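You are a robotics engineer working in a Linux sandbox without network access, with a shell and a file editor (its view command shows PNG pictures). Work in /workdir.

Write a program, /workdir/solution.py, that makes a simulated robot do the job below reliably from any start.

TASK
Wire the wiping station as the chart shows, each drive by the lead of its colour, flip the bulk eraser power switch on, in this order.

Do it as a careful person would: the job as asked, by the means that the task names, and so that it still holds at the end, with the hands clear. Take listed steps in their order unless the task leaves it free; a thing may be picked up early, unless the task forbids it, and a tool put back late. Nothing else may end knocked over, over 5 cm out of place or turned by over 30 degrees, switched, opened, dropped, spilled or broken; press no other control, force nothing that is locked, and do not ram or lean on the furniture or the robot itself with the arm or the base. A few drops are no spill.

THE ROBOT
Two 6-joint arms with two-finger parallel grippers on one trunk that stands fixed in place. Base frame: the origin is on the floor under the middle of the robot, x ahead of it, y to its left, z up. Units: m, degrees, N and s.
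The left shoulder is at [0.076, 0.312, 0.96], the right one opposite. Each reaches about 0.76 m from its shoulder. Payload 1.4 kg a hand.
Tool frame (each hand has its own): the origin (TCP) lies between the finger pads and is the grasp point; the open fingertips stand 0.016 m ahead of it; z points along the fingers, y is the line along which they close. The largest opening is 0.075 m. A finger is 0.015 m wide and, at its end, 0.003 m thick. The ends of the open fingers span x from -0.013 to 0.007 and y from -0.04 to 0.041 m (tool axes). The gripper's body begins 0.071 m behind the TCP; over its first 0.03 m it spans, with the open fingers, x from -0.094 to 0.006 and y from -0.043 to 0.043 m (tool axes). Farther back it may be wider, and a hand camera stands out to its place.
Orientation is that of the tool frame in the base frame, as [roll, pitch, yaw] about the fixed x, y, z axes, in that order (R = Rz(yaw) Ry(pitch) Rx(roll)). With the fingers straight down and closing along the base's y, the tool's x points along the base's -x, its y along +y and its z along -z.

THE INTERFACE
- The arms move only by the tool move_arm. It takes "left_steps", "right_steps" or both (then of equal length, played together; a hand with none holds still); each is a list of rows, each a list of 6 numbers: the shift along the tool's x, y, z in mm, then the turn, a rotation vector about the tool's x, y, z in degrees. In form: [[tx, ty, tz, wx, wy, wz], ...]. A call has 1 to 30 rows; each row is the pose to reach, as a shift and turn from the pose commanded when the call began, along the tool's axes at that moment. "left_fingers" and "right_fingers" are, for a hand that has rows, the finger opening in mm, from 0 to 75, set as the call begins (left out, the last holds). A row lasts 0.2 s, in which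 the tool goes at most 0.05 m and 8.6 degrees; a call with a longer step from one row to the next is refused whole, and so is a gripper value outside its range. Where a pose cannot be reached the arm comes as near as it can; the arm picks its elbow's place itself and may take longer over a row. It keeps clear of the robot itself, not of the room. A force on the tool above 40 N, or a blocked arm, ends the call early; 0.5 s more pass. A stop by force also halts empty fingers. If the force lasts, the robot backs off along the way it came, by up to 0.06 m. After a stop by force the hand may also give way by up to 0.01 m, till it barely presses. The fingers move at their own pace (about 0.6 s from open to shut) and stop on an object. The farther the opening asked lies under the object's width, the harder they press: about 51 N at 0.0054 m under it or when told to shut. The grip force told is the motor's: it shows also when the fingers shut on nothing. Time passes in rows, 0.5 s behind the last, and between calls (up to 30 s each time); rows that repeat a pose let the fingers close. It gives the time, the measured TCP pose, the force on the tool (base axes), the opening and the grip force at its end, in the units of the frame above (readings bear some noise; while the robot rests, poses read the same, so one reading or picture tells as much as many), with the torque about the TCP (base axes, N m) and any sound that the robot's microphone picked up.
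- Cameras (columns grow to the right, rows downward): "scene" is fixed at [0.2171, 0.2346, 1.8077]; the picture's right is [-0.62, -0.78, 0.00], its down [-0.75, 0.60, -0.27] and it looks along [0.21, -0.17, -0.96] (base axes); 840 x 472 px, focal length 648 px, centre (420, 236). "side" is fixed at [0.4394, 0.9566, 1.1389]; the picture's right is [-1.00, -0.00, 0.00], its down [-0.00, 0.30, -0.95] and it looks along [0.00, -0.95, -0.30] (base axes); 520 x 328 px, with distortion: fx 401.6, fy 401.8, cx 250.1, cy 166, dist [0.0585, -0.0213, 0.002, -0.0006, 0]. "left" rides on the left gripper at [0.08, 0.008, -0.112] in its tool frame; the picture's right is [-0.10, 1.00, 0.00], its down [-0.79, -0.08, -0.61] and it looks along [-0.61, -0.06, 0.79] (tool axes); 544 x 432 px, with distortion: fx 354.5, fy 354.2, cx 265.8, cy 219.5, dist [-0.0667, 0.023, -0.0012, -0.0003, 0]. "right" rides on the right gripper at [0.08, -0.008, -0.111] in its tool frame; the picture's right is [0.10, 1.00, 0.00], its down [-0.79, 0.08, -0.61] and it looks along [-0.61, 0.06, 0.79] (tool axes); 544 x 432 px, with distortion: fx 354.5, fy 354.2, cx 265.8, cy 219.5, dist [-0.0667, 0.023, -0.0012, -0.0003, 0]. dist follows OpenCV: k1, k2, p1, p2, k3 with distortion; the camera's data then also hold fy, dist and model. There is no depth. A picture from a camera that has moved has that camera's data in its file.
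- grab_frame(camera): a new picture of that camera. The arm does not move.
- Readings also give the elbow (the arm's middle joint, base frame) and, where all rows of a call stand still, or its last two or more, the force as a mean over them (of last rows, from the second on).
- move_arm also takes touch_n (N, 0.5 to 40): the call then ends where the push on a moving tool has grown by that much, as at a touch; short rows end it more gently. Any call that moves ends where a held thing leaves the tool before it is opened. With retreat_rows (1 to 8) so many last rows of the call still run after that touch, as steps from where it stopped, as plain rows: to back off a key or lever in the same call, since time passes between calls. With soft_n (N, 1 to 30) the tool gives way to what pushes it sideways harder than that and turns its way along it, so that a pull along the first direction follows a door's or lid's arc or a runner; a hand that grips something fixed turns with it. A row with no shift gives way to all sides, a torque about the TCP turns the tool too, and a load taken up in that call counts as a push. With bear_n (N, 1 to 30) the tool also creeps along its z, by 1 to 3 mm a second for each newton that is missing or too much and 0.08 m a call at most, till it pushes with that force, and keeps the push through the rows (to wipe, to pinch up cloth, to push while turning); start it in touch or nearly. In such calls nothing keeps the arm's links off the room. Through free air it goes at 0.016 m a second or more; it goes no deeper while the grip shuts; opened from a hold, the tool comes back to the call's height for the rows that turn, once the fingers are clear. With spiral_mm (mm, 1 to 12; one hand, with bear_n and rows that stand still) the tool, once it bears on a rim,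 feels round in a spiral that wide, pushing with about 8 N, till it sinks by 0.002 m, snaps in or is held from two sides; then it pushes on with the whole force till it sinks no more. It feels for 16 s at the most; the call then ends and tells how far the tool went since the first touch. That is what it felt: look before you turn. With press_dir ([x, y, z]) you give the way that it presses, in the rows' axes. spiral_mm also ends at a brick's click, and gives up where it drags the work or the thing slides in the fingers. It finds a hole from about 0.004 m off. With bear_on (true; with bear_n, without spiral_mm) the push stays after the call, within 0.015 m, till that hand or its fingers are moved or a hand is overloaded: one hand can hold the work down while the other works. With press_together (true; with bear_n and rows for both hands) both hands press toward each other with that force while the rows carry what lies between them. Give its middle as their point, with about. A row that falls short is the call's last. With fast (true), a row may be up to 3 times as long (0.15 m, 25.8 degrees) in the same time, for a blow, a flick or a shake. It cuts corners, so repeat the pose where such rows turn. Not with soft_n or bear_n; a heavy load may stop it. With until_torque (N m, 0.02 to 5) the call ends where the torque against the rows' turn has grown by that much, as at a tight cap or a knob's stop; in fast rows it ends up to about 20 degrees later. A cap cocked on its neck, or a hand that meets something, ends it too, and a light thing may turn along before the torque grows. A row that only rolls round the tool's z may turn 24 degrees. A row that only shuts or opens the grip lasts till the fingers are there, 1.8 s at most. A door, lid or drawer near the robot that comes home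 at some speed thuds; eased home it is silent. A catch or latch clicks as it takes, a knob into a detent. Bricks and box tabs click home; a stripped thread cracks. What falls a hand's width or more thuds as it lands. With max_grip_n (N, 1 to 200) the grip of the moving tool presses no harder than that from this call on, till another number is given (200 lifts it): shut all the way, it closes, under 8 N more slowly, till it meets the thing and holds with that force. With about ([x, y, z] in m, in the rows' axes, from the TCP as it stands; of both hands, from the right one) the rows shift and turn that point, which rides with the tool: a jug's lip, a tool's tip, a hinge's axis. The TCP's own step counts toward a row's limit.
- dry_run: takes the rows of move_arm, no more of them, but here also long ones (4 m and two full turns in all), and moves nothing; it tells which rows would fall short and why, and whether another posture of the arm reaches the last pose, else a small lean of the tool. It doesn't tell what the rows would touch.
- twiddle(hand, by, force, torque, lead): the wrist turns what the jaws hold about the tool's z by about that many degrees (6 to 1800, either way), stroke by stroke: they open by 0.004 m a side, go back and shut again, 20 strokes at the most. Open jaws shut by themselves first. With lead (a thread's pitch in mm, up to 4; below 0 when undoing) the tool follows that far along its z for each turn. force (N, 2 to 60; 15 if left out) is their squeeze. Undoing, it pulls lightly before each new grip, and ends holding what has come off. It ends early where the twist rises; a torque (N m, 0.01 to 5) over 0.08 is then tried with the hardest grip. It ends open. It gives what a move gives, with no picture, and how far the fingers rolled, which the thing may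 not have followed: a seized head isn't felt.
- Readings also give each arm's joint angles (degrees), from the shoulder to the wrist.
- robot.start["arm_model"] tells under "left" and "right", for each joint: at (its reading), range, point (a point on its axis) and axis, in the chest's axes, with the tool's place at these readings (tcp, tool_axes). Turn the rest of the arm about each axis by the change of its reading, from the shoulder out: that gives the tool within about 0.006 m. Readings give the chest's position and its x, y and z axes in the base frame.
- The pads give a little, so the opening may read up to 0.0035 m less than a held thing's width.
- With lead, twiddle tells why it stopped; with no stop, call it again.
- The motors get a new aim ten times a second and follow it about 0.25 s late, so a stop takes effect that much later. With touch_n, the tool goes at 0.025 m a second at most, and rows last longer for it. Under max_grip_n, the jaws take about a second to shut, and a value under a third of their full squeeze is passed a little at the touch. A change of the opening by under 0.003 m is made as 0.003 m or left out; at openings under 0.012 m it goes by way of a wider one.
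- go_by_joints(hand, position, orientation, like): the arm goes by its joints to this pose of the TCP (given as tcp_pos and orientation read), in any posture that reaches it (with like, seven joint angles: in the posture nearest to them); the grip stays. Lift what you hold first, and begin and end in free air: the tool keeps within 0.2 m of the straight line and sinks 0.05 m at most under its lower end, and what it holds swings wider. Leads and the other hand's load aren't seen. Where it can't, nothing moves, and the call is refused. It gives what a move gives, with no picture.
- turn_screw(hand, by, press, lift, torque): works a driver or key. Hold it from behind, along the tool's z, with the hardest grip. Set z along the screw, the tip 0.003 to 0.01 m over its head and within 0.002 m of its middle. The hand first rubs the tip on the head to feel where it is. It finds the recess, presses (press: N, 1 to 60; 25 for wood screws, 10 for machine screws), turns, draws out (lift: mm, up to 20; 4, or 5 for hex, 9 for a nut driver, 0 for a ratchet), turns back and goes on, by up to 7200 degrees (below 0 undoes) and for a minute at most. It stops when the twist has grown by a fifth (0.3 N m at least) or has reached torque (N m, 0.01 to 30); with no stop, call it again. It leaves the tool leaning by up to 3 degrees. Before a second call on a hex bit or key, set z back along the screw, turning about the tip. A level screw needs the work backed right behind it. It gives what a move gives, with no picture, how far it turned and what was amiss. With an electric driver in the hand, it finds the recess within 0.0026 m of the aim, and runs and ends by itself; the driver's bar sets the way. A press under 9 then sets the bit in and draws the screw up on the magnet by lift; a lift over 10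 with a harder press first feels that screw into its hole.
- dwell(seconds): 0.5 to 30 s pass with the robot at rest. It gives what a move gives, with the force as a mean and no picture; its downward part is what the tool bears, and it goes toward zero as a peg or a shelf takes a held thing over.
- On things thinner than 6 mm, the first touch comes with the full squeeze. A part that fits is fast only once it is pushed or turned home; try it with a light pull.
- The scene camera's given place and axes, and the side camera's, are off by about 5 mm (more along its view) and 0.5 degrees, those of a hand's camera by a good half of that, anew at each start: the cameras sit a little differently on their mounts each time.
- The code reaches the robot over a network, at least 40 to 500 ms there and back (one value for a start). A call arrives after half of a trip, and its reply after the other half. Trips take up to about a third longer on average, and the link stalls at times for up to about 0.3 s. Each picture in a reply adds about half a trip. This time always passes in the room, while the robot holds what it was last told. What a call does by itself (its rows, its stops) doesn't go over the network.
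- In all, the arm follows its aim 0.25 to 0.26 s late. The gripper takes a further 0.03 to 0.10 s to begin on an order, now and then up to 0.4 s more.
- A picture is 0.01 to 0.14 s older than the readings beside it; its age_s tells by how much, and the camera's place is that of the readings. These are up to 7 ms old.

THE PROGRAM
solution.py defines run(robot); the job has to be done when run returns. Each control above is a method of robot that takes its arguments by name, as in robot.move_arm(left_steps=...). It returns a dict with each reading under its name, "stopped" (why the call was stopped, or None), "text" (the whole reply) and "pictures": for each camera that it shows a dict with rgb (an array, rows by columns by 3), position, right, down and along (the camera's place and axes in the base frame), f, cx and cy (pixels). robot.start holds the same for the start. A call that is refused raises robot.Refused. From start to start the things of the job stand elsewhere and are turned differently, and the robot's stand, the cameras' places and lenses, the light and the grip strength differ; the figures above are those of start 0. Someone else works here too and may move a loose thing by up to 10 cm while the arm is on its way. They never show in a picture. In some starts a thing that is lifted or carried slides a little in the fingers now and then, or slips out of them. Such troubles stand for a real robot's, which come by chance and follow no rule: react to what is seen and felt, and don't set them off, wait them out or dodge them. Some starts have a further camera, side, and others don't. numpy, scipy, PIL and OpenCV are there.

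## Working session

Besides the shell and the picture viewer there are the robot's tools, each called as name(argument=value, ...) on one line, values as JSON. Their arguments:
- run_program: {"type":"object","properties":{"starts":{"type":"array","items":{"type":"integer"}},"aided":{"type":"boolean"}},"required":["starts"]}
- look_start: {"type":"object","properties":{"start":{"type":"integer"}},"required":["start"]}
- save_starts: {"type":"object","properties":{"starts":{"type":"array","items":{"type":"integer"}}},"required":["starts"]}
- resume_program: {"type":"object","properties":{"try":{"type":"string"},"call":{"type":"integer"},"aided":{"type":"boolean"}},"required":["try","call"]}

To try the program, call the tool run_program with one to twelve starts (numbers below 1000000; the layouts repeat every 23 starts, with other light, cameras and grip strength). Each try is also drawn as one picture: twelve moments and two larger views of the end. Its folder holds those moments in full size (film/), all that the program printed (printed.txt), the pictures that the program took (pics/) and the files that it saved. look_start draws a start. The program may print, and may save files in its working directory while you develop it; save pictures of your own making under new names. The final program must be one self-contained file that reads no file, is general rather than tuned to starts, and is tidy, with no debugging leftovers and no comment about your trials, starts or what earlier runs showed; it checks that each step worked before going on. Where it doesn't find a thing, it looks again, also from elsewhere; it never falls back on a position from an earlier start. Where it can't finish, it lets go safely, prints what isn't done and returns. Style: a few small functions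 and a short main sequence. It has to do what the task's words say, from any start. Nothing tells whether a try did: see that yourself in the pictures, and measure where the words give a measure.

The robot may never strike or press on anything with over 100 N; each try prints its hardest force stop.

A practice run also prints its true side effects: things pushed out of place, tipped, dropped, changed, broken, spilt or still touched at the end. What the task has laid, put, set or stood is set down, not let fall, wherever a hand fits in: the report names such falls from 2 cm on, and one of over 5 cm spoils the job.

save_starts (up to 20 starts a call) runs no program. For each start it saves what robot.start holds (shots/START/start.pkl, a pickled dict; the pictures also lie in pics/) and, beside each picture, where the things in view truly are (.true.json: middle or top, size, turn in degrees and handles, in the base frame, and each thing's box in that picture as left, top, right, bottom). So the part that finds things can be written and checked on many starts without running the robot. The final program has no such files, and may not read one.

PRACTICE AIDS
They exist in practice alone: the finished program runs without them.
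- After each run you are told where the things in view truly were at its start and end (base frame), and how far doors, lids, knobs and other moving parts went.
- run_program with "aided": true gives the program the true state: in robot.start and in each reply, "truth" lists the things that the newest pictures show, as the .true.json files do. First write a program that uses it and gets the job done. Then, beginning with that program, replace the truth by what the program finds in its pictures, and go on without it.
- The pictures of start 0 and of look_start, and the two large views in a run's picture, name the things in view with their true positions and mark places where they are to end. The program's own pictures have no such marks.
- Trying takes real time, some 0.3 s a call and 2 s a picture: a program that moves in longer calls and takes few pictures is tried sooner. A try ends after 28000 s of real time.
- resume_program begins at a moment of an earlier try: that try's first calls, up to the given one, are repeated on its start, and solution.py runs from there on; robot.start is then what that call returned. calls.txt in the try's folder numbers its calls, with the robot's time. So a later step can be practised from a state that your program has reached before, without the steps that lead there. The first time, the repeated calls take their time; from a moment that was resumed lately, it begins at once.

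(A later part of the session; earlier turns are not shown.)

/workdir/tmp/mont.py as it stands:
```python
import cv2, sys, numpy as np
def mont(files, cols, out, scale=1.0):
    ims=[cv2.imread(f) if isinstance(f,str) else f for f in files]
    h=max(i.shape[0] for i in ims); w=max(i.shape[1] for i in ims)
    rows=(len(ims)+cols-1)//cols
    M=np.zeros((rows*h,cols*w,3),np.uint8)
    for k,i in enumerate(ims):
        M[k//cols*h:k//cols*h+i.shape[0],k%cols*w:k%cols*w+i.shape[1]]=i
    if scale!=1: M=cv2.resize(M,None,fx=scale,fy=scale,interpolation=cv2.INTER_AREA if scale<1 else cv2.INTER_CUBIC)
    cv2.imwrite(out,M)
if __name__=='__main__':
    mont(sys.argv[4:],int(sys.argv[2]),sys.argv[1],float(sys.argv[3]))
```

```bash
cd /workdir && cat station.py plug.py chart.py
```

```text
from vis import *

COLOURS = list(HUES) + ["white"]
ROW = (2.5 - np.arange(6))[:, None] * [0, 1, 0]
DRIVES, PORTS = 0.044 * ROW, 0.038 * ROW
DRIVE = block([-26, -11, -70], [51.6, 11, 0], 2.6)
DIGITS = PORTS + np.transpose([[-29, -28.4, -28.2, -28.3, -27.9, -28.3], [0.1, 0.2, -0.2, -0.5, 0.2, 0.4], [0] * 6]) / 1000
SWITCH = np.array([-0.003, -0.133, 0.009])


def rack_parts(order):
    return [(DRIVE + place, colour) for place, colour in zip(DRIVES, order)]


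def scan(view, image, points, middle, far, step):
    """What the image shows at the points of a thing, for each place around middle where it may stand."""
    grid = np.stack(np.meshgrid(*[np.arange(-r, r, step) for r in far], [0]), -1).reshape(-1, 3)
    turns = [rot(0, 0, yaw) for yaw in range(-18, 19, 3)]
    shown = np.concatenate([sample(image, view.pixels(at(middle, grid[:, None] + points.reshape(-1, 3) @ R.T))) for R in turns])
    pose = lambda k: middle @ frame(grid[k % len(grid)], turns[k // len(grid)])
    return shown.reshape((-1,) + points.shape[:-1] + image.shape[2:]), pose


def find_rack(view):
    """The rack's pose and its drives' colours from left to right."""
    maps = np.dstack([cv2.blur(likeness(view.rgb, colour), (5, 5)) * view.free for colour in COLOURS])
    spots = np.array([[-26, 0, -60], [-26, 0, -30], [-23, -6, 0], [-23, 6, 0], [45, -6, 0], [45, 6, 0]]) / 1000
    shown, pose = scan(view, maps, DRIVES[:, None] + spots, frame([0.58, 0.04, TABLE + 0.105]), (0.08, 0.12), 0.007)
    shown = shown.mean(2)
    best = (shown.max(1) @ [1, 1, 1, 1, 1, 0.3]).argmax()
    order = [COLOURS[k] for k in linear_sum_assignment(-shown[best])[1]]
    pose, quality = fit(view, rack_parts(order), pose(best), [0.015] * 3 + [3] * 3, (20, 10, 5, 3))
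    return pose, order, quality


def sheet(low, high, step=0.001):
    """A grid of points in the plane z = 0."""
    return np.moveaxis(np.mgrid[low[0]:high[0]:step, low[1]:high[1]:step, :1][..., 0], 0, -1)


FACE = sheet((-0.042, -0.15), (-0.014, 0.112))


def white_print(view):
    light = view.rgb.min(2)
    return ramp(light / (cv2.morphologyEx(light, cv2.MORPH_OPEN, np.ones((25, 25))) + 20), 1.25, 1.9) * view.free


def fit_digits(view, pose, spread):
    """The pose near the given one at which the hub's digits fit the picture, and how many of them do."""
    light, change, spread = view.rgb.min(2), np.zeros(6), np.array(spread, float)
    patch = sheet((-0.012, -0.012), (0.0121, 0.0121), 0.0005).reshape(-1, 3)
    for tolerance in (10, 5, 2, 1, 1):
        now = moved(pose, change * spread)
        pixels = view.pixels(at(now, DIGITS[:, None] + patch))
        shown = sample(light, pixels)
        ground, white = np.percentile(shown, (40, 95), axis=1)[..., None]
        ink = ramp((shown - ground) / (white - ground + 1), 0.3, 0.7)
        place = lambda T, points=DIGITS: view.pixels(at(T, points)).ravel()
        misses = place(now, DIGITS + ink @ patch / (ink.sum(1)[:, None] + 1e-6)) - place(now)
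        seen = (abs(ink.mean(1) - 0.19) < 0.06) & (white > 1.3 * ground)[:, 0] & (sample(view.free, pixels).mean(1) > 0.95)
        weights = seen / (1 + (norm(misses.reshape(6, 2), axis=1) / tolerance) ** 2)
        slopes = np.array([place(moved(pose, (change + 0.01 * e) * spread)) - place(now) for e in np.eye(6)]) / 0.01
        weighted = slopes * np.repeat(weights, 2)
        change += np.linalg.solve(weighted @ slopes.T + 0.25 * np.eye(6), weighted @ misses - 0.25 * change)
    fit_digits.dbg = ink.mean(1), misses
    return moved(pose, change * spread), (weights > 0.3).sum()


def find_hub(view, rack):
    """The hub's pose in front of the rack, how many digits were seen, and a picture of its print."""
    ink = white_print(view)
    maps = np.dstack([cv2.GaussianBlur(a, (0, 0), 4) for a in (ink, likeness(view.rgb, "red"))])
    spots = np.r_[DIGITS, DIGITS + [0, 0.019, 0], [SWITCH]]
    shown, pose = scan(view, maps, spots, rack @ frame([-0.105, 0, -0.077]), (0.04, 0.07), 0.004)
    best = (shown[:, :6, 0].sum(1) - shown[:, 6:12, 0].sum(1) + shown[:, 12, 1]).argmax()
    hub, digits = fit_digits(view, pose(best), [0.01, 0.01, 0.003, 0.3, 0.3, 3])
    return hub, digits, sample(ink, view.pixels(at(hub, FACE)))


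def refit_hub(view, hub, face, port):
    """The hub's pose from a close view of one port, or None."""
    near = abs(FACE[0, :, 1] - port[1]) < 0.06
    corner, ink, found = FACE[0, near][0], white_print(view), []
    around = sheet(corner - [0.025, 0.04, 0], FACE[-1, near][-1] + [0.025, 0.04, 0])
    for dz in at(inv(hub), view.eye[:3, 3])[2] * (1 - np.exp(np.arange(-0.4, 0.4, 0.025))):
        shown = sample(ink, view.pixels(at(hub, around + [0, 0, dz])))
        _, score, _, (y, x) = cv2.minMaxLoc(cv2.matchTemplate(shown, face[:, near], cv2.TM_CCOEFF_NORMED))
        found.append((score, *(around[x, y] - corner + [0, 0, dz])))
    score, *shift = max(found)
    hub, digits = fit_digits(view, hub @ frame(shift), [0.005, 0.005, 0.005, 1.5, 0.5, 1.5])
    refit_hub.dbg = score, digits
    return hub if digits >= 2 and score > 0.55 else None


def refit_rack(view, rack, order):
    """The rack's pose from a close view, or None."""
    rack, quality = fit(view, rack_parts(order), rack, [0.008] * 3 + [2] * 3, (40, 20, 8, 3))
    refit_rack.dbg = quality
    return rack if quality > 0.6 else None
from station import *


def cone(low, low_radius, high, high_radius):
    return np.array([rot(0, 0, a) @ [r, 0, z] for z, r in ((low, low_radius), (high, high_radius)) for a in range(0, 360, 30)]) / 1000


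BODY, METAL = block([-4.9, -8.5, -12.6], [4.9, 8.5, 11.9], 1.6), block([-2.7, -6, -21.5], [2.7, 6, -10.6], 0.5)
RELIEF, CABLE = cone(11.9, 3.76, 21.5, 2.6), cone(21.5, 1.9, 38, 1.9)
TIP = np.array([0, 0, -0.0215])


def plug_parts(colour):
    return [(BODY, colour), (METAL, "metal"), (RELIEF, colour), (CABLE, colour)]


def strokes(image, noise):
    """Edges as vectors at twice their angle, so that either contrast counts alike, and their strength."""
    gx, gy = (cv2.Sobel(np.atleast_3d(image), cv2.CV_32F, *d).reshape(image.shape[:2] + (-1,)) / 8 for d in ((1, 0), (0, 1)))
    xx, xy, yy = (gx * gx).sum(2), (gx * gy).sum(2), (gy * gy).sum(2)
    strength = np.sqrt(xx + yy) + 1e-6
    scale = 1 / strength / (np.sqrt(cv2.GaussianBlur(xx + yy, (0, 0), 2.5)) + noise)
    return np.dstack([(xx - yy) * scale, 2 * xy * scale, (xx + yy) * scale])


def plug_stencil(view, pose):
    """Weights for strokes and colour round a plug at this pose, and the pixel of their corner."""
    rings = [view.pixels(at(pose, part)) for part in (METAL, BODY, RELIEF, CABLE)]
    corner = np.concatenate(rings).min(0).astype(int) - 8
    shape = np.zeros((np.concatenate(rings).max(0).astype(int) + 8 - corner)[::-1], np.uint8)
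    for ring, shade in zip(rings, (100, 200, 200, 200)):
        cv2.fillConvexPoly(shape, cv2.convexHull(np.int32((ring - corner) * 8)), shade, cv2.LINE_AA, 3)
    edges, paint = strokes(np.float32(shape), 3), np.float32(shape > 150)
    core, halo = cv2.erode(paint, np.ones((7, 7))), cv2.dilate(paint, np.ones((13, 13))) * (shape == 0)
    share = lambda a: a / (a.sum() + 1e-6)
    return np.dstack([edges[..., :2] / edges[..., 2].sum(), -0.3 * share(core), share(paint) - share(halo)]), corner


def find_plug(view, colour, guess, far, turns, spread):
    """The pose of a plug within about far of the guess, turned about as one of the turns, and how well it fits."""
    paint = likeness(view.rgb, colour) * (0.15 if colour == "white" else 0.6)
    maps = cv2.GaussianBlur(np.dstack([strokes(view.rgb, 3), paint]) * view.free[..., None], (0, 0), 0.8)
    maps = cv2.copyMakeBorder(maps, *[600] * 4, cv2.BORDER_CONSTANT)
    ray, found = guess[:3, 3] - view.eye[:3, 3], []
    depth = ray @ view.eye[:3, 2]
    px, sizes = int(min(far / depth * view.lens["f"], 200)), int(far / depth / 0.08)
    for scale, turn in product(1.08 ** np.arange(-sizes, sizes + 1), turns):
        pose = frame(view.eye[:3, 3] + scale * ray, guess[:3, :3] @ turn)
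        stencil, (u, v) = plug_stencil(view, pose)
        window = maps[600 + v - px:600 + v + px + len(stencil), 600 + u - px:600 + u + px + stencil.shape[1]]
        _, score, _, place = cv2.minMaxLoc(cv2.matchTemplate(window, np.float32(stencil), cv2.TM_CCORR))
        found.append((score, frame(view.eye[:3, :2] @ np.subtract(place, px) * scale * depth / view.lens["f"]) @ pose))
    found.sort(key=lambda f: -f[0])
    fits = [fit(view, plug_parts(colour), pose, spread, (6, 3, 2)) + (score,) for score, pose in found[:3]]
    pose, quality, score = max(fits, key=lambda f: f[1] + f[2])
    find_plug.dbg = quality, score
    return pose, quality + score
from station import *


def chart_icons(rgb, colour):
    """The middles of the patches of this colour that have an icon's shape and lie on white paper."""
    count, numbers, sizes, middles = cv2.connectedComponentsWithStats(np.uint8(likeness(rgb, colour) > 0.5))
    paper = likeness(rgb, "white")
    for number in np.flatnonzero((sizes[:, 4] > 200) & (sizes[:, 4] < 2000) & (sizes[:, 2] > 1.5 * sizes[:, 3])):
        grown = [cv2.dilate(np.uint8(numbers == number), np.ones((k, k))) for k in (5, 9)]
        if paper[grown[1] > grown[0]].mean() > 0.7:
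            yield (*middles[number], COLOURS.index(colour))


def read_chart(view):
    """The colours of ports 1 to 6, or None. White has a gap in the column, or the end that is not under the title."""
    board = sheet((-0.45, -0.4), (0, 0.55), 0.0015)[..., [2, 1, 0]] * [1, 1, -1] + [0.8, 0, 0.68]
    rgb = sample(view.rgb, view.pixels(board))
    rgb = 200 * rgb / (cv2.morphologyEx(cv2.blur(rgb, (3, 3)), cv2.MORPH_CLOSE, np.ones((15, 75))) + 5)
    read_chart.dbg = rgb, None
    for icons in product(*[chart_icons(rgb, colour) for colour in HUES]):
        icons = np.array(sorted(icons, key=lambda icon: icon[1]))
        steps = np.diff(icons[:, :2], axis=0)
        step = np.median(steps, 0)
        wide = steps[:, 1] > 1.5 * step[1]
        if wide.sum() > 1 or norm(steps / (1 + wide[:, None]) - step, axis=1).max() > 0.45 * step[1]:
            continue
        letters = lambda place: abs(np.diff(cv2.getRectSubPix(rgb.max(2), (int(2 * step[1]), int(step[1])), tuple(place)))).mean(1).max()
        titled = letters(icons[0, :2] - step) > 0.55 * letters(icons[0, :2] - [2.5 * step[1], 0])
        read_chart.dbg = rgb, np.array([letters(icons[0, :2] - step), letters(icons[-1, :2] + 1.15 * step)]) / letters(icons[0, :2] - [2.5 * step[1], 0])
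        order = [COLOURS[int(k)] for k in icons[:, 2]]
        order.insert(wide.argmax() + 1 if wide.any() else 5 * titled, "white")
        return order
```

```bash
cd /workdir && cat leads.py devx.py dv.py solution.py tmp/show.py tmp/i1.py tmp/i2.py
```

```text
from station import *
from collections import namedtuple
from scipy.spatial import cKDTree

MAT = np.array([76, 126, 156])
PAINTS = {"red": (200, 50, 52), "orange": (235, 130, 55), "yellow": (230, 205, 65), "green": (62, 140, 78),
          "blue": (60, 100, 190), "white": (225, 228, 228)}
FINGERTIP = np.array([0, 0, 0.016])
HAND = np.array([[x, s * y, z] for x, y, z in ((-94, 43, -71), (-60, 50, -60), (-25, 25, -10), (6, 20, 15), (100, 30, -110))
                 for s in (-1, 0, 1)]) / 1000


def disc(size):
    return cv2.getStructuringElement(cv2.MORPH_ELLIPSE, (size, size))


def opened(mask, size):
    return cv2.morphologyEx(np.uint8(mask), cv2.MORPH_OPEN, disc(size), borderValue=0)


def table_map(view, middle, far):
    """Points of the table in steps of 1 mm, and the number of the lead colour at each (0: mat, -1: anything else)."""
    points = sheet((-far, -far), (far, far)) + middle
    pixels = view.pixels(points)
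    rgb = sample(view.rgb, pixels) * (sample(view.free, pixels) > 0.99)[..., None]
    rgb *= MAT / np.median(np.r_[rgb[rgb[..., 2] > 1.25 * rgb[..., 0] + 5], [MAT]], 0)
    known = [(s * MAT, 0) for s in np.linspace(0.45, 1.25, 9)] + [(np.full(3, grey), -1) for grey in range(0, 160, 25)]
    known += [(s * (a * np.array(PAINTS[colour]) + (1 - a) * MAT), k + 1) for k, colour in enumerate(COLOURS)
              for a in (1.15, 1, 0.8, 0.6) for s in (0.7, 0.85, 1, 1.15)]
    weigh = np.float32([[0.2, 0.2, 0.2], [0.7, -0.7, 0], [0.4, 0.4, -0.8]]).T
    shades = np.float32([shade for shade, _ in known]) @ weigh
    labels = np.array([label for _, label in known])[(rgb @ weigh @ shades.T - (shades ** 2).sum(1) / 2).argmax(2)]
    bare, mat = np.argwhere(opened(labels == 0, 15)), np.zeros(labels.shape, np.uint8)
    if len(bare):
        cv2.fillConvexPoly(mat, cv2.convexHull(np.int32(bare[:, ::-1])), 1)
    table_map.dbg = rgb
    return points, np.where(mat > cv2.dilate(opened(labels != 0, 35), disc(9)), labels, -1)


def cable_spots(labels, colour):
    """Places on a cable: the pixel, the heading away from the nearer plug, the way to that plug and the room beside it."""
    mask, taken = opened(labels == COLOURS.index(colour) + 1, 2), np.argwhere(opened(labels != 0, 2))
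    wide, reached, way = cv2.dilate(mask, disc(5)), cv2.dilate(opened(mask, 11), disc(17)), np.full(mask.shape, 0.02)
    for _ in range(70):
        way += 0.002 * (1 - reached)
        reached |= cv2.dilate(reached, disc(5)) & wide
    own = np.argwhere(mask)
    for pixel in own[way[mask > 0] > 0.035][::16]:
        piece = own[norm(own - pixel, axis=1) < 12]
        offsets = piece - piece.mean(0)
        sizes, axes = np.linalg.eigh(offsets.T @ offsets / len(piece))
        if sizes[0] > 4 or sizes[1] < 30:
            continue
        along = axes[:, 1] * (1 if offsets @ axes[:, 1] @ way[tuple(piece.T)] > 0 else -1)
        aside, ahead = abs((taken - piece.mean(0)) @ axes).T
        room = aside[(ahead < 16) & (aside > 4.5 + ahead / 4)].min(initial=40)
        yield tuple(np.int32(piece.mean(0).round())), np.degrees(np.arctan2(*along[::-1])), way[tuple(pixel)], room / 1000


def breaks(labels, colour):
    """How often a lead is cut by what lies on it."""
    mask = opened(labels == COLOURS.index(colour) + 1, 2)
    pieces = cv2.connectedComponents(mask | cv2.dilate(opened(labels < 0, 15), disc(9)))[1]
    return (np.bincount(pieces[mask > 0], minlength=1) > 170).sum() - 1


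def clearance(T, station):
    """How far the hand stays from the rack, the hub and the chart behind them."""
    hand = at(T, HAND)
    gaps = [max(0.63, T[0, 3] + 0.05) + 0.3 * (hand[:, 2] - TABLE) - hand[:, 0]]
    for pose, low, high in zip(station, ([-37, -134, -105], [-50, -149, -30]), ([52, 134, 0], [26, 116, 25])):
        inside = at(inv(pose), hand) * 1000
        gaps.append(norm(inside - inside.clip(low, high), axis=1) / 1000)
    return np.min(gaps)


Pinch = namedtuple("Pinch", "colour pose way room lead")


def plan_pinch(side, view, middle, colours, station):
    """The best pinch: just behind a plug that lies on the camera's side, or else anywhere (its way is None)."""
    points, labels = table_map(view, middle, 0.25)
    plans = []
    for colour in colours:
        covered = 5 * breaks(labels, colour)
        for pixel, heading, way, room in cable_spots(labels, colour):
            cost = covered + 500 * max(0.02 - room, 0) + 5 * points[pixel][0]
            for off, lean, flip in product(range(-40, 41, 10), range(0, 41, 10), (0, 180)):
                good = 0.05 < way < 0.105 and not flip
                plans.append((cost + (off / 30) ** 2 + lean / 60 + (20 * abs(way - 0.08) if good else 8),
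                              colour, pixel, heading + off + flip, lean, way if good else None, room))
    for cost, colour, pixel, heading, lean, way, room in sorted(plans, key=lambda plan: plan[0])[:6000]:
        T = tool(points[pixel] - [0, 0, 0.003], heading, lean) @ frame([-0.004 if lean else 0, 0, -0.016])
        if clearance(T, station) > 0.012 and all(slack(side, up(T, dz)) > 8 for dz in (0, -0.03, 0.07)):
            plan_pinch.dbg = cost, heading, lean, labels, points
            return Pinch(colour, T, way, room, points[labels == COLOURS.index(colour) + 1])


def aim_pinch(view, plan):
    """The planned pose put right over the cable; None if the lead does not lie there any more."""
    spot = at(plan.pose, FINGERTIP)
    points, labels = table_map(view, spot + [0, 0, 0.003], 0.14)
    cable = points[opened(labels == COLOURS.index(plan.colour) + 1, 2) > 0]
    if len(cable) < 100 or np.percentile(cKDTree(plan.lead[:, :2]).query(cable[:, :2])[0], 80) > 0.025:
        return None
    nearest = cable[norm(cable - spot, axis=1).argmin()]
    shift = (cable[norm(cable - nearest, axis=1) < 0.007].mean(0) - spot) * [1, 1, 0]
    return frame(shift) @ plan.pose if norm(shift) < 0.025 else None
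import sys, pickle, time, numpy as np, cv2
np.set_printoptions(precision=4, suppress=True, linewidth=170)
def tolog(): sys.stdout=open('log.txt','w',buffering=1)
class Rec:
    """wraps the robot: records replies, logs calls"""
    def __init__(s,robot,verbose=True):
        s.r=robot; s.start=robot.start; s.Refused=robot.Refused; s.last=robot.start; s.n=0; s.t0=time.time(); s.verbose=verbose; s.tag=''; s.truth=[]
        s.f=open('rec.pkl','wb'); pickle.dump(('start',{},robot.start),s.f)
    def __getattr__(s,name):
        def call(**k):
            r=getattr(s.r,name)(**k); s.n+=1
            pickle.dump((name,k,r),s.f); s.f.flush()
            if 'left_tcp_pos' in r:
                s.last=r
                if s.verbose or r['stopped'] or r.get('heard'):
                    hs=[h for h in ('left','right') if h+'_steps' in k or k.get('hand')==h]
                    print(f"  #{s.n} {name[:4]} t={r['t']} ({time.time()-s.t0:.0f}s)",*[f"{h[0]}:{r[h+'_tcp_pos']} w={r[h+'_grip_width']} F={r[h+'_ft_force']}" for h in hs],r['stopped'] or '',r.get('heard') or '')
            if name=='grab_frame':
                tr=r.get('truth') or []; s.truth=tr['things'] if isinstance(tr,dict) else tr
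                pickle.dump(dict(r,last={a:b for a,b in s.last.items() if a!='pictures'},tag=s.tag),open(f"p{s.n:03d}{s.tag}.pkl",'wb'))
            return r
        return call
    def snap(s,cam,tag=''):
        s.tag='_'+cam[0]+tag; r=s.grab_frame(camera=cam); s.tag=''; return r
    def plugs(s,col): return [t for t in s.truth if t['name']==col+' drive plug']
    def near(s,col,T):
        P=s.plugs(col)
        if not P: return ''
        t=min(P,key=lambda t:np.linalg.norm(t['centre']-T[:3,3])); return f"TRUE {t['centre']} y{(t['yaw']-90+90)%180-90:.0f} t{t['tilt']}"
    def check(s,name,arms,*rest):
        print('CHECK',name,s.n); pickle.dump(({k:v for k,v in arms.__dict__.items() if k not in('robot','state')},rest),open(f'c{s.n:03d}_{name}.pkl','wb'))
def restore(cls,rb,f):
    d,rest=pickle.load(open(f,'rb')); a=cls.__new__(cls); a.__dict__.update(d); a.robot=rb; a.state=rb.start; return (a,*rest)
import pickle,sys,glob,json,time
sys.path.insert(0,'/workdir/tmp')
from vis import *
from mont import mont
np.set_printoptions(precision=4,suppress=True,linewidth=170)
MOUNT={'left':frame([.08,.008,-.1115],rot(-28.4137,-31.3697,91.7637)),'right':frame([.08,-.008,-.1115],rot(-30.543,-27.7075,81.0959))}
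def startview(n,side):
    s=pickle.load(open(f'/workdir/shots/{n}/start.pkl','rb')); return View(s['pictures'][side],MOUNT[side])
def load(f):
    r=pickle.load(open(f,'rb')); side,p=list(r['pictures'].items())[0]; return side,p,r
class Draw:
    def __init__(s,v,k=2,gamma=1): s.v=v; s.k=k; s.im=cv2.resize(((np.clip(v.rgb,0,255)[::-1,::-1,::-1]/255)**gamma*255).astype('u1'),None,fx=k,fy=k,interpolation=cv2.INTER_CUBIC)
    def uv(s,u): return (np.array(s.v.rgb.shape[1::-1])-.5-np.asarray(u))*s.k-.5
    def dots(s,U,c=(255,0,255),r=1):
        for u in s.uv(U).reshape(-1,2): cv2.circle(s.im,tuple(int(a) for a in np.clip(u*16,-1e6,1e6)),int(r*16),c,-1,cv2.LINE_AA,4)
        return s
    def line(s,U,c=(255,0,255),closed=False): cv2.polylines(s.im,[np.int32(s.uv(U)*16)],closed,c,1,cv2.LINE_AA,4); return s
    def crop(s,u,w,h):
        c=s.uv(u); s.im=cv2.getRectSubPix(s.im,(w,h),(float(int(c[0]))+.5,float(int(c[1]))+.5)); return s
    def text(s,t,y=14):
        cv2.putText(s.im,t,(3,y),0,.45,(0,0,0),3); cv2.putText(s.im,t,(3,y),0,.45,(0,255,255),1); return s
def drawfit(d,parts,pose,c=(255,0,255)):
    ends,n,w,col=outline(d.v,parts,pose)
    for e in ends: d.dots(d.v.pixels(at(pose,e.mean(0))),c,1.2)
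    return d
def bundle(views,poses,partsf,P,Psig,spread,reaches=(8,6,4,3,3,2,2),groups=None,verbose=False):
    """joint fit of shape params P (parts=partsf(P,i)) and per-group pose changes"""
    P0=np.array(P,float); P=P0.copy(); Psig=np.array(Psig,float); spread=np.array(spread,float); groups=groups or list(range(len(views))); G=max(groups)+1
    X=np.zeros((G,6)); k=len(P)
    for reach in reaches:
        H=np.diag(np.r_[1/Psig**2,np.tile(1/spread**2,G)]); g=H@np.r_[P0-P,-X.ravel()]; rs=[]
        for i,v in enumerate(views):
            x=X[groups[i]]; T=moved(poses[i],x); parts=partsf(P,i); ends,n,w,col=outline(v,parts,T)
            if len(ends)<3: continue
            tab=evidence(v,T,ends,n,col,reach/40); s=np.arange(-40,41)*reach/40
            j=(tab*np.exp(-.5*(s/reach*1.5)**2)).argmax(1); d=s[j]; w=w*tab[np.arange(len(j)),j]**2*(abs(j-40)<38)/(1+(d/(reach/3))**2)*2
            V=np.concatenate([p[0] for p in parts]); m=ends.mean(1)
            # barycentric of mids on vertex pairs
            W=np.zeros((len(m),len(V))); o=0; best=np.full(len(m),9.)
            for c,_ in parts:
                for a in range(len(c)):
                    e=c-c[a]; L=(e**2).sum(1)+1e-15; t=((m-c[a])@e.T/L).clip(0,1); dist=norm(c[a]+t[...,None]*e-m[:,None],axis=2); b=dist.argmin(1); db=dist.min(1)
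                    for q in np.where(db<best)[0]: best[q]=db[q]; W[q]=0; W[q,o+a]+=1-t[q,b[q]]; W[q,o+b[q]]+=t[q,b[q]]
                o+=len(c)
            f=lambda P,x:(v.pixels(at(moved(poses[i],x),W@np.concatenate([p[0] for p in partsf(P,i)])))*n).sum(1)
            f0=f(P,x); J=np.zeros((len(m),k+6*G))
            for a in range(k): J[:,a]=(f(P+np.eye(k)[a]*1e-5,x)-f0)/1e-5
            for a in range(6): J[:,k+6*groups[i]+a]=(f(P,x+np.eye(6)[a]*1e-5)-f0)/1e-5
            H+=J.T@(J*w[:,None]); g+=J.T@(w*d); rs+=list(d)
        dx=np.linalg.solve(H,g); P+=dx[:k]; X+=dx[k:].reshape(G,6)
        if verbose: print(reach,len(rs),np.median(np.abs(rs)).round(2),(P*1000).round(2))
    return P,X,[moved(T,X[g]) for T,g in zip(poses,groups)]
def calib(pic,side,w=.075):
    v=View(pic,MOUNT[side]); v.free[330:]=0
    T,q=fit(v,fingers(w),v.hand,[.003,.003,.004,.3,.3,.3],(25,8,3)); return inv(v.hand)@T,q
_cal={}
def runview(f):
    import os; side,p,r=load(f); d=os.path.dirname(f)
    if (d,side) not in _cal:
        s=pickle.load(open(d+'/rec.pkl','rb'))[2]; _cal[d,side]=calib(s['pictures'][side],side)[0]
    v=View(p,MOUNT[side],_cal[d,side],r['last'][side+'_grip_width']); v.r=r; v.side=side; v.name=f.replace('runs/','').replace('.pkl','').replace('start',''); return v
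def merged(fa):
    import re
    n=int(re.search(r'p(\d+)_',fa).group(1)); fb=glob.glob(fa.replace(f'p{n:03d}',f'p{n+2:03d}').replace('A.pkl','B.pkl'))[0]
    shut,view=runview(fa),runview(fb)
    both,fill=shut.free*view.free>0,shut.free>view.free
    view.rgb[fill],view.free[fill]=shut.rgb[fill]*view.rgb[both].mean(0)/shut.rgb[both].mean(0),1
    return view
def recs(d):
    F=open(d+'/rec.pkl','rb')
    while 1:
        try: yield pickle.load(F)
        except EOFError: return
def posed(r,k): return frame(r[k+'_tcp_pos'],Rotation.from_euler('xyz',r[k+'_orientation'],degrees=True).as_matrix())
def commands(d):
    """call number -> (side -> list of commanded poses), reply"""
    aim={}; out={}
    for n,(name,k,r) in enumerate(recs(d)):
        rows={}
        if name=='go_by_joints': aim[k['hand']]=frame(k['position'],Rotation.from_euler('xyz',k['orientation'],degrees=True).as_matrix())
        for s in SIDES:
            if s+'_steps' in k:
                rows[s]=[aim[s]@frame(np.array(x[:3])/1000,rot(x[3:])) for x in k[s+'_steps']]; aim[s]=rows[s][-1]
        out[n]=rows,r
    return out
import sys
sys.path.insert(0,'/workdir')
from job import *
from devx import *
def run(robot):
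    import os; n=int(os.getcwd().split('start')[-1])
    tolog(); rb=Rec(robot); arms=Arms(rb); leave_start(arms); st=Station()
    for side in SIDES: st.survey(arms,side)
    todo=list(COLOURS); sides=list(SIDES[::1-2*(n%2)])
    while todo and arms.state['t']<float(os.environ.get("TMAX",170)):
        side,plan=pick_lead(arms,st,todo,sides)
        if not take_first(arms,side,plan): return
        rb.check('first',arms,st,plan.colour,side)
        if not catch(arms,side,plan.colour,LEAN): return
        rb.check('both',arms,st,plan.colour,side)
        if not connect(arms,st,plan.colour): return
        todo.remove(plan.colour); rb.snap('scene','done'); rb.check('done',arms,st,plan.colour,side)
    switch_on(arms,st)
import sys,pickle,cv2,glob,numpy as np
sys.path.insert(0,'/workdir/tmp')
from mont import mont
def img(f,flip=True):
    r=pickle.load(open(f,'rb')); k,p=list(r['pictures'].items())[0]; im=p['rgb'][...,::-1]
    if flip and k in('left','right'): im=im[::-1,::-1]
    im=im.copy()
    if k=='scene': im=cv2.resize(im,(544,306),interpolation=cv2.INTER_AREA)
    cv2.putText(im,f.replace('runs/','').replace('.pkl',''),(3,14),0,.5,(0,0,0),3); cv2.putText(im,f.replace('runs/','').replace('.pkl',''),(3,14),0,.5,(0,255,255),1)
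    return im
if __name__=='__main__':
    mont([img(f) for f in sys.argv[3:]],int(sys.argv[1]),'/workdir/tmp/a.png',float(sys.argv[2]))
import sys; sys.path.insert(0,'/workdir')
from dv import *
from job import *
ims=[]
for f in sys.argv[2:]:
    v=runview(f); col=sys.argv[1]
    held,q=find_held(v,col,HELD); d=Draw(v,4,.75)
    drawfit(d,plug_parts(col),v.hand@held); d.crop(v.pixels(at(v.hand@HELD,[0,0,-.002])),480,620).text(v.name).text(str(((inv(HELD)@held)[:3,3]*1000).round(1))+str(turn_of(inv(HELD)@held).round(1)),30)
    ims.append(d.im)
mont(ims,4,'tmp/a.png',1)
import sys; sys.path.insert(0,'/workdir')
from dv import *
from job import *
import re
np.set_printoptions(precision=1,suppress=True,linewidth=170,floatmode='fixed')
for n in (0,2,3,4,5,7):
    d=f'runs/020_start{n}'; C=commands(d); st,col,_=pickle.load(open(glob.glob(d+'/c*both.pkl')[0],'rb'))[1]; S0=None
    print(d,col)
    for f in sorted(glob.glob(d+'/p*drive*.pkl')):
        v=runview(f); k=int(re.search(r'/p(\d+)',f).group(1)); side=v.side
        st.rack[side]=refit_rack(v,st.rack[side],st.drives); S=st.socket(side,col,'drive')
        if 'land' not in f and 'push' not in f: continue
        if S0 is None: S0=S
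        tip=lambda T,S=S0:at(inv(S)@T@HELD,TIP)*1000
        cmd=C[k-1][0][side][-4 if 'land' in f else -1] if side in C[k-1][0] else v.hand
        print(' ',f[-8:-4],'cmd',tip(cmd),'read-cmd',tip(v.hand)-tip(cmd),'seen-cmd',tip(v.hand,S)-tip(cmd),'turn',turn_of(inv(S)@v.hand@HELD))
```

```bash
cd /workdir && for s in 1 2 5; do echo "== $s"; grep -v '^  #' runs/020_start$s/log.txt | cut -c1-200 | grep -v 'refit\|drive ' ; done
```

```text
== 1
survey left [0.5642 0.0637 0.8372] [-0.2382  1.344   1.1348] ['red', 'yellow', 'green', 'blue', 'white', 'orange'] 1.1270658530309003 [0.4453 0.063  0.7645] [-0.1325  1.3673  9.4222] 5
chart ['yellow', 'blue', 'red', 'orange', 'green', 'white']
survey right [0.5636 0.0709 0.8465] [ 5.6079  1.1989 -1.2463] ['red', 'yellow', 'green', 'blue', 'white', 'orange'] 1.006246688677449 [0.445  0.0828 0.773 ] [5.7052 0.7885 7.1454] 6
plan right white [ 0.392 -0.27   0.76 ] 0.07800000000000004 0.04 (np.float64(1.9999999999999991), np.float64(-89.67759932672547), 0)
  touch 0.7404 off [-0.0006  0.0007  0.    ] 36.0
  pinched 0.002
  hang [0.3954 0.0237 0.8518] -38 [1.26 0.63] TRUE [0.398, 0.027, 0.85] y-39 t3
  hang [0.3981 0.0224 0.8458] -41 [1.3  0.81] TRUE [0.397, 0.022, 0.845] y-39 t4
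  hang [0.3972 0.021  0.844 ] -42 [1.33 0.81] TRUE [0.397, 0.021, 0.844] y-39 t4
CAUGHT 0.016 [ 3.7493 -0.0376 -2.0189] [ 0.2009 -7.484   0.0062] [0.92 0.4 ] TRUE [0.397, 0.021, 0.841] y-38 t2
CHECK first 43
  hang [0.3864 0.02   0.8877] 98 [1.16 0.53] TRUE [0.395, 0.013, 0.875] y-77 t14
  hang [0.3846 0.0165 0.8855] 109 [1.09 0.59] TRUE [0.395, 0.013, 0.875] y-77 t14
  present [  0.   0. -20.] [ 0.0104  0.0135 -0.0105]
  hang [0.4009 0.0249 0.876 ] 86 [1.08 0.65] TRUE [0.407, 0.02, 0.863] y82 t14
  hang [0.3971 0.0288 0.8736] 87 [1.09 0.8 ] TRUE [0.407, 0.02, 0.863] y82 t14
  hang [0.3968 0.0295 0.8733] 86 [1.09 0.76] TRUE [0.408, 0.021, 0.863] y82 t14
CAUGHT 0.0 [ 2.1361 10.1283  2.4715] [ 0.2133 15.3968  0.0155] [0.67 0.15] TRUE [0.407, 0.037, 0.861] y81 t16
  hang [0.389  0.0236 0.8876] 113 [0.34 0.26] TRUE [0.437, 0.031, 0.859] y86 t10
  hang [0.4124 0.0398 0.8727] 87 [1.02 0.75] TRUE [0.421, 0.029, 0.86] y84 t12
  hang [0.4049 0.0327 0.8724] 86 [1.04 0.67] TRUE [0.415, 0.028, 0.86] y84 t14
  hang [0.4057 0.0344 0.8727] 87 [1.01 0.67] TRUE [0.415, 0.028, 0.86] y84 t14
CAUGHT 0.0 [-6.3585 11.4606 -4.1681] [ 0.0671  8.289  -0.0087] [0.36 0.08] TRUE [0.397, 0.049, 0.857] y-90 t14
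  hang [0.401  0.0425 0.8708] 92 [1.03 0.64] TRUE [0.412, 0.038, 0.859] y83 t15
  hang [0.4    0.0397 0.8694] 91 [0.91 0.7 ] TRUE [0.411, 0.033, 0.86] y83 t15
CAUGHT 0.0 [-1.3557  7.8516  2.9538] [ -0.0203 -14.8464  -0.0265] [0.45 0.11] TRUE [0.391, 0.054, 0.856] y-89 t14
  hang [0.4045 0.052  0.8694] 66 [0.9  0.55] TRUE [0.415, 0.047, 0.859] y81 t16
== 2
survey left [0.5862 0.0335 0.8582] [-3.4018 -2.5415 -4.6606] ['red', 'yellow', 'green', 'blue', 'white', 'orange'] 0.9412813644800254 [0.4873 0.0321 0.7773] [-3.5454 -2.354   1.465 ] 6
chart ['yellow', 'blue', 'red', 'orange', 'green', 'white']
survey right [0.5894 0.0509 0.8505] [-0.1562 -1.1777 -6.7027] ['red', 'yellow', 'green', 'blue', 'white', 'orange'] 0.8415483072351972 [0.49   0.0572 0.7719] [-0.1409 -1.1646 -0.3988] 6
plan left yellow [0.375  0.238  0.7643] 0.08600000000000005 0.020879676278244136 (np.float64(2.106111111111112), np.float64(104.53045085681444), 0)
  touch 0.7376 off [0.0036 0.0003 0.    ] 23.759352556488274
  pinched 0.0023
  hang [0.4127 0.0658 0.8645] 61 [0.65 0.97] TRUE [0.402, 0.053, 0.87] y49 t4
  hang [0.4073 0.0606 0.8691] 53 [0.78 0.97] TRUE [0.402, 0.052, 0.87] y49 t4
  hang [0.4067 0.0579 0.8708] 58 [0.74 0.97] TRUE [0.402, 0.052, 0.87] y49 t4
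CAUGHT 0.0171 [-1.9348  0.0203  3.9636] [ 0.094   1.9663 -0.0386] [0.66 0.5 ] TRUE [0.403, 0.051, 0.87] y53 t1
  hang [0.4067 0.055  0.8693] 70 [0.71 0.98] TRUE [0.401, 0.052, 0.869] y49 t3
  hang [0.405  0.0553 0.8689] 54 [0.83 1.05] TRUE [0.401, 0.052, 0.869] y49 t4
  hang [0.4055 0.0557 0.871 ] 53 [0.76 0.96] TRUE [0.401, 0.052, 0.869] y49 t4
CAUGHT 0.0162 [-1.1444  0.013   4.9468] [-0.118   0.6431  0.0153] [0.78 0.62] TRUE [0.401, 0.051, 0.869] y54 t2
CHECK first 55
  hang [0.3761 0.0074 0.868 ] -91 [0.95 1.15] TRUE [0.374, 0.02, 0.849] y87 t6
  hang [0.3747 0.0107 0.8607] -94 [0.95 1.22] TRUE [0.374, 0.021, 0.849] y87 t5
  hang [0.3744 0.0069 0.8584] -90 [0.91 1.32] TRUE [0.374, 0.021, 0.849] y87 t5
CAUGHT 0.0165 [ 2.5186 -0.1618  4.6632] [0.1686 0.5104 0.0213] [1.02 0.92] TRUE [0.379, 0.018, 0.85] y87 t4
  hang [0.3765 0.0086 0.8613] -91 [0.92 1.27] TRUE [0.377, 0.02, 0.85] y87 t5
CAUGHT 0.0165 [ 3.58   -0.1579  0.9846] [-0.1034  1.0514 -0.0216] [0.94 0.9 ] TRUE [0.381, 0.018, 0.85] y85 t4
  hang [0.3759 0.0075 0.8595] -89 [0.91 1.25] TRUE [0.377, 0.022, 0.851] y87 t5
CAUGHT 0.0162 [ 2.8271 -0.1495  2.9767] [0.2053 0.6506 0.0085] [0.98 0.91] TRUE [0.382, 0.016, 0.851] y88 t4
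CHECK both 77
== 5
survey left [0.5798 0.0483 0.8539] [-0.279  -1.4815  6.51  ] ['red', 'yellow', 'green', 'blue', 'white', 'orange'] 1.1741002074183489 [0.4764 0.0601 0.7747] [-0.1863 -1.4882  1.3239] 6
chart ['yellow', 'blue', 'red', 'orange', 'green', 'white']
survey right [0.5772 0.0497 0.8377] [-1.1768  1.8886  7.7884] ['red', 'yellow', 'green', 'blue', 'white', 'orange'] 1.1120338103457055 [0.4692 0.0575 0.7645] [-1.2212  1.8378  2.6984] 6
plan right white [ 0.371  -0.255   0.7515] 0.08000000000000004 0.04 (np.float64(1.8550000000000009), np.float64(-100.64016401277887), 0)
  touch 0.7369 off [-0.0005  0.0001  0.0001] 36.0
  pinched 0.0018
  hang [0.3942 0.0188 0.8874] -41 [1.13 0.69] TRUE [0.39, 0.023, 0.881] y-44 t4
  hang [0.3911 0.0175 0.8858] -41 [1.25 0.6 ] TRUE [0.387, 0.024, 0.877] y-44 t4
CAUGHT 0.0162 [-3.0579 -0.1436 -1.0181] [-0.3249  0.4363  0.0612] [0.65 0.38] TRUE [0.388, 0.026, 0.875] y-42 t2
CHECK first 41
  hang [0.3694 0.0234 0.8689] 50 [1.19 0.6 ] TRUE [0.367, 0.028, 0.874] y50 t10
  hang [0.37   0.0242 0.8697] 51 [1.08 0.66] TRUE [0.367, 0.028, 0.874] y50 t10
CAUGHT 0.0 [ 1.5132  3.2644 -0.2613] [-0.0686  7.1073 -0.0073] [0.53 0.07] TRUE [0.356, 0.05, 0.874] y47 t16
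  hang [0.3664 0.0309 0.8658] 50 [1.12 0.55] TRUE [0.364, 0.038, 0.871] y50 t12
  hang [0.3665 0.0345 0.8664] 53 [1.04 0.62] TRUE [0.364, 0.038, 0.871] y50 t12
CAUGHT 0.0 [-3.5513  0.6806 -5.8615] [ -0.2143 -14.9019  -0.0823] [0.54 0.15] TRUE [0.367, 0.05, 0.871] y49 t14
  hang [0.3687 0.033  0.8646] 52 [1.1  0.62] TRUE [0.366, 0.039, 0.87] y51 t12
CAUGHT 0.0 [-0.333  -0.5316  2.7232] [-0.057   6.6909  0.0052] [0.53 0.1 ] TRUE [0.381, 0.054, 0.87] y49 t14
  hang [0.3712 0.0323 0.8639] 52 [1.09 0.61] TRUE [0.369, 0.039, 0.87] y51 t11
CAUGHT 0.0 [-0.137  -5.3543 13.0564] [ 0.0522 14.4486  0.0012] [0.53 0.08] TRUE [0.378, 0.056, 0.87] y48 t14
  hang [0.3713 0.0325 0.8638] 53 [1.06 0.57] TRUE [0.368, 0.039, 0.87] y51 t11
CAUGHT 0.0 [-0.4912  1.8778 -6.2494] [ -0.0069 -11.377    0.0614] [0.62 0.14] TRUE [0.378, 0.061, 0.87] y49 t15
  hang [0.372  0.0335 0.8649] 52 [1.08 0.64] TRUE [0.368, 0.039, 0.87] y51 t11
CAUGHT 0.0 [-1.0548 -4.5883 13.0789] [ 0.0335 14.08    0.0201] [0.65 0.08] TRUE [0.379, 0.056, 0.87] y49 t14
  hang [0.3703 0.031  0.8631] 52 [1.1  0.57] TRUE [0.369, 0.039, 0.87] y51 t11
CAUGHT 0.0 [-0.416  -3.9517 11.2684] [ 0.0195 14.0023  0.0106] [0.53 0.08] TRUE [0.368, 0.04, 0.87] y51 t11
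  hang [0.3714 0.034  0.8646] 51 [1.07 0.62] TRUE [0.368, 0.039, 0.87] y52 t11
CAUGHT 0.016 [ 4.0549 -0.1624  1.1972] [-0.8818 -4.7599 -0.0499] [0.69 0.11] TRUE [0.368, 0.04, 0.869] y46 t5
CHECK both 93
```

```bash
cd /workdir && for s in 0 1 2 3 4 5 6 7; do echo "== $s"; grep '^  #' runs/020_start$s/log.txt | grep -i 'force\|block\|snap\|thud\|click\|stop' | cut -c1-260; done; cat runs/020_start0/calls.txt | sed -n 48,62p | cut -c1-150
```

```text
== 0
  #25 move t=29.2 (79s) l:[0.3631, 0.3806, 0.7543] w=0.0359 F=[0.3, 0.4, 2.2] stopped in row 4 (left hand): the force on the tool passed its limit at 40 N (the readings are from after the stop); the commanded pose is now the measured one 
== 1
== 2
== 3
== 4
  #25 move t=29.0 (78s) l:[0.3627, 0.3646, 0.7553] w=0.0359 F=[-0.6, 0.7, 1.6] stopped in row 4 (left hand): the force on the tool passed its limit at 40 N (the readings are from after the stop); the commanded pose is now the measured one 
== 5
== 6
  #25 move t=31.9 (85s) l:[0.3734, 0.3183, 0.7552] w=0.0358 F=[-1.8, -0.5, 3.1] stopped in row 4 (left hand): the force on the tool passed its limit at 40 N (the readings are from after the stop); the commanded pose is now the measured one 
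  #77 move t=112.4 (525s) l:[0.5585, 0.1142, 0.872] w=0.016 F=[-2.2, 1.6, 2.6] stopped in row 5 (left hand): the arm was blocked; the commanded pose is now the measured one 
== 7
48 62.5 s grab_frame
49 66.2 s move_arm
50 67.4 s move_arm
51 67.5 s grab_frame
52 70.2 s move_arm
53 71.2 s move_arm
54 71.4 s grab_frame
55 72.5 s move_arm
56 72.6 s grab_frame
57 76.6 s move_arm
58 76.7 s grab_frame
59 81.4 s move_arm
60 81.5 s grab_frame
61 85.8 s move_arm
62 85.9 s grab_frame
```

```bash
cd /workdir && ls runs/020_start1 | tr '\n' ' ' ; echo; ls runs/020_start5 | tr '\n' ' '; python3 tmp/show.py 4 0.8 runs/020_start1/p04[5-9]*.pkl runs/020_start1/p05*.pkl runs/020_start1/p06[0-3]*.pkl
```

```text
c043_first.pkl calls.txt film film.png log.txt p005_lsurveyA.pkl p007_lsurveyB.pkl p009_lchartA.pkl p011_lchartB.pkl p014_rsurveyA.pkl p016_rsurveyB.pkl p019_roverA.pkl p021_roverB.pkl p023_rhover.pkl p028_rup.pkl p033_lhang.pkl p035_lhang.pkl p037_lhang.pkl p040_lheld.pkl p042_rswapped.pkl p046_rhang.pkl p048_rhang.pkl p052_rhang.pkl p054_rhang.pkl p056_rhang.pkl p059_rheld.pkl p062_rhang.pkl p064_rhang.pkl p066_rhang.pkl p068_rhang.pkl p071_rheld.pkl p074_rhang.pkl p076_rhang.pkl p079_rheld.pkl p082_rhang.pkl pics printed.txt rec.pkl solution.py 
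c041_first.pkl c093_both.pkl calls.txt film film.png log.txt p005_lsurveyA.pkl p007_lsurveyB.pkl p009_lchartA.pkl p011_lchartB.pkl p014_rsurveyA.pkl p016_rsurveyB.pkl p019_roverA.pkl p021_roverB.pkl p023_rhover.pkl p028_rup.pkl p033_lhang.pkl p035_lhang.pkl p038_lheld.pkl p040_rswapped.pkl p044_rhang.pkl p046_rhang.pkl p049_rheld.pkl p052_rhang.pkl p054_rhang.pkl p057_rheld.pkl p060_rhang.pkl p063_rheld.pkl p066_rhang.pkl p069_rheld.pkl p072_rhang.pkl p075_rheld.pkl p078_rhang.pkl p081_rheld.pkl p084_rhang.pkl p087_rheld.pkl p090_rhang.pkl p093_rheld.pkl p096_ldrivefar.pkl p098_ldrivenear.pkl p100_ldriveland.pkl p102_ldriveland.pkl p104_ldriveland.pkl p106_ldriveland.pkl p108_ldriveland.pkl p110_ldriveland.pkl p112_ldriveland.pkl p114_ldriveland.pkl pics printed.txt rec.pkl solution.py 
```

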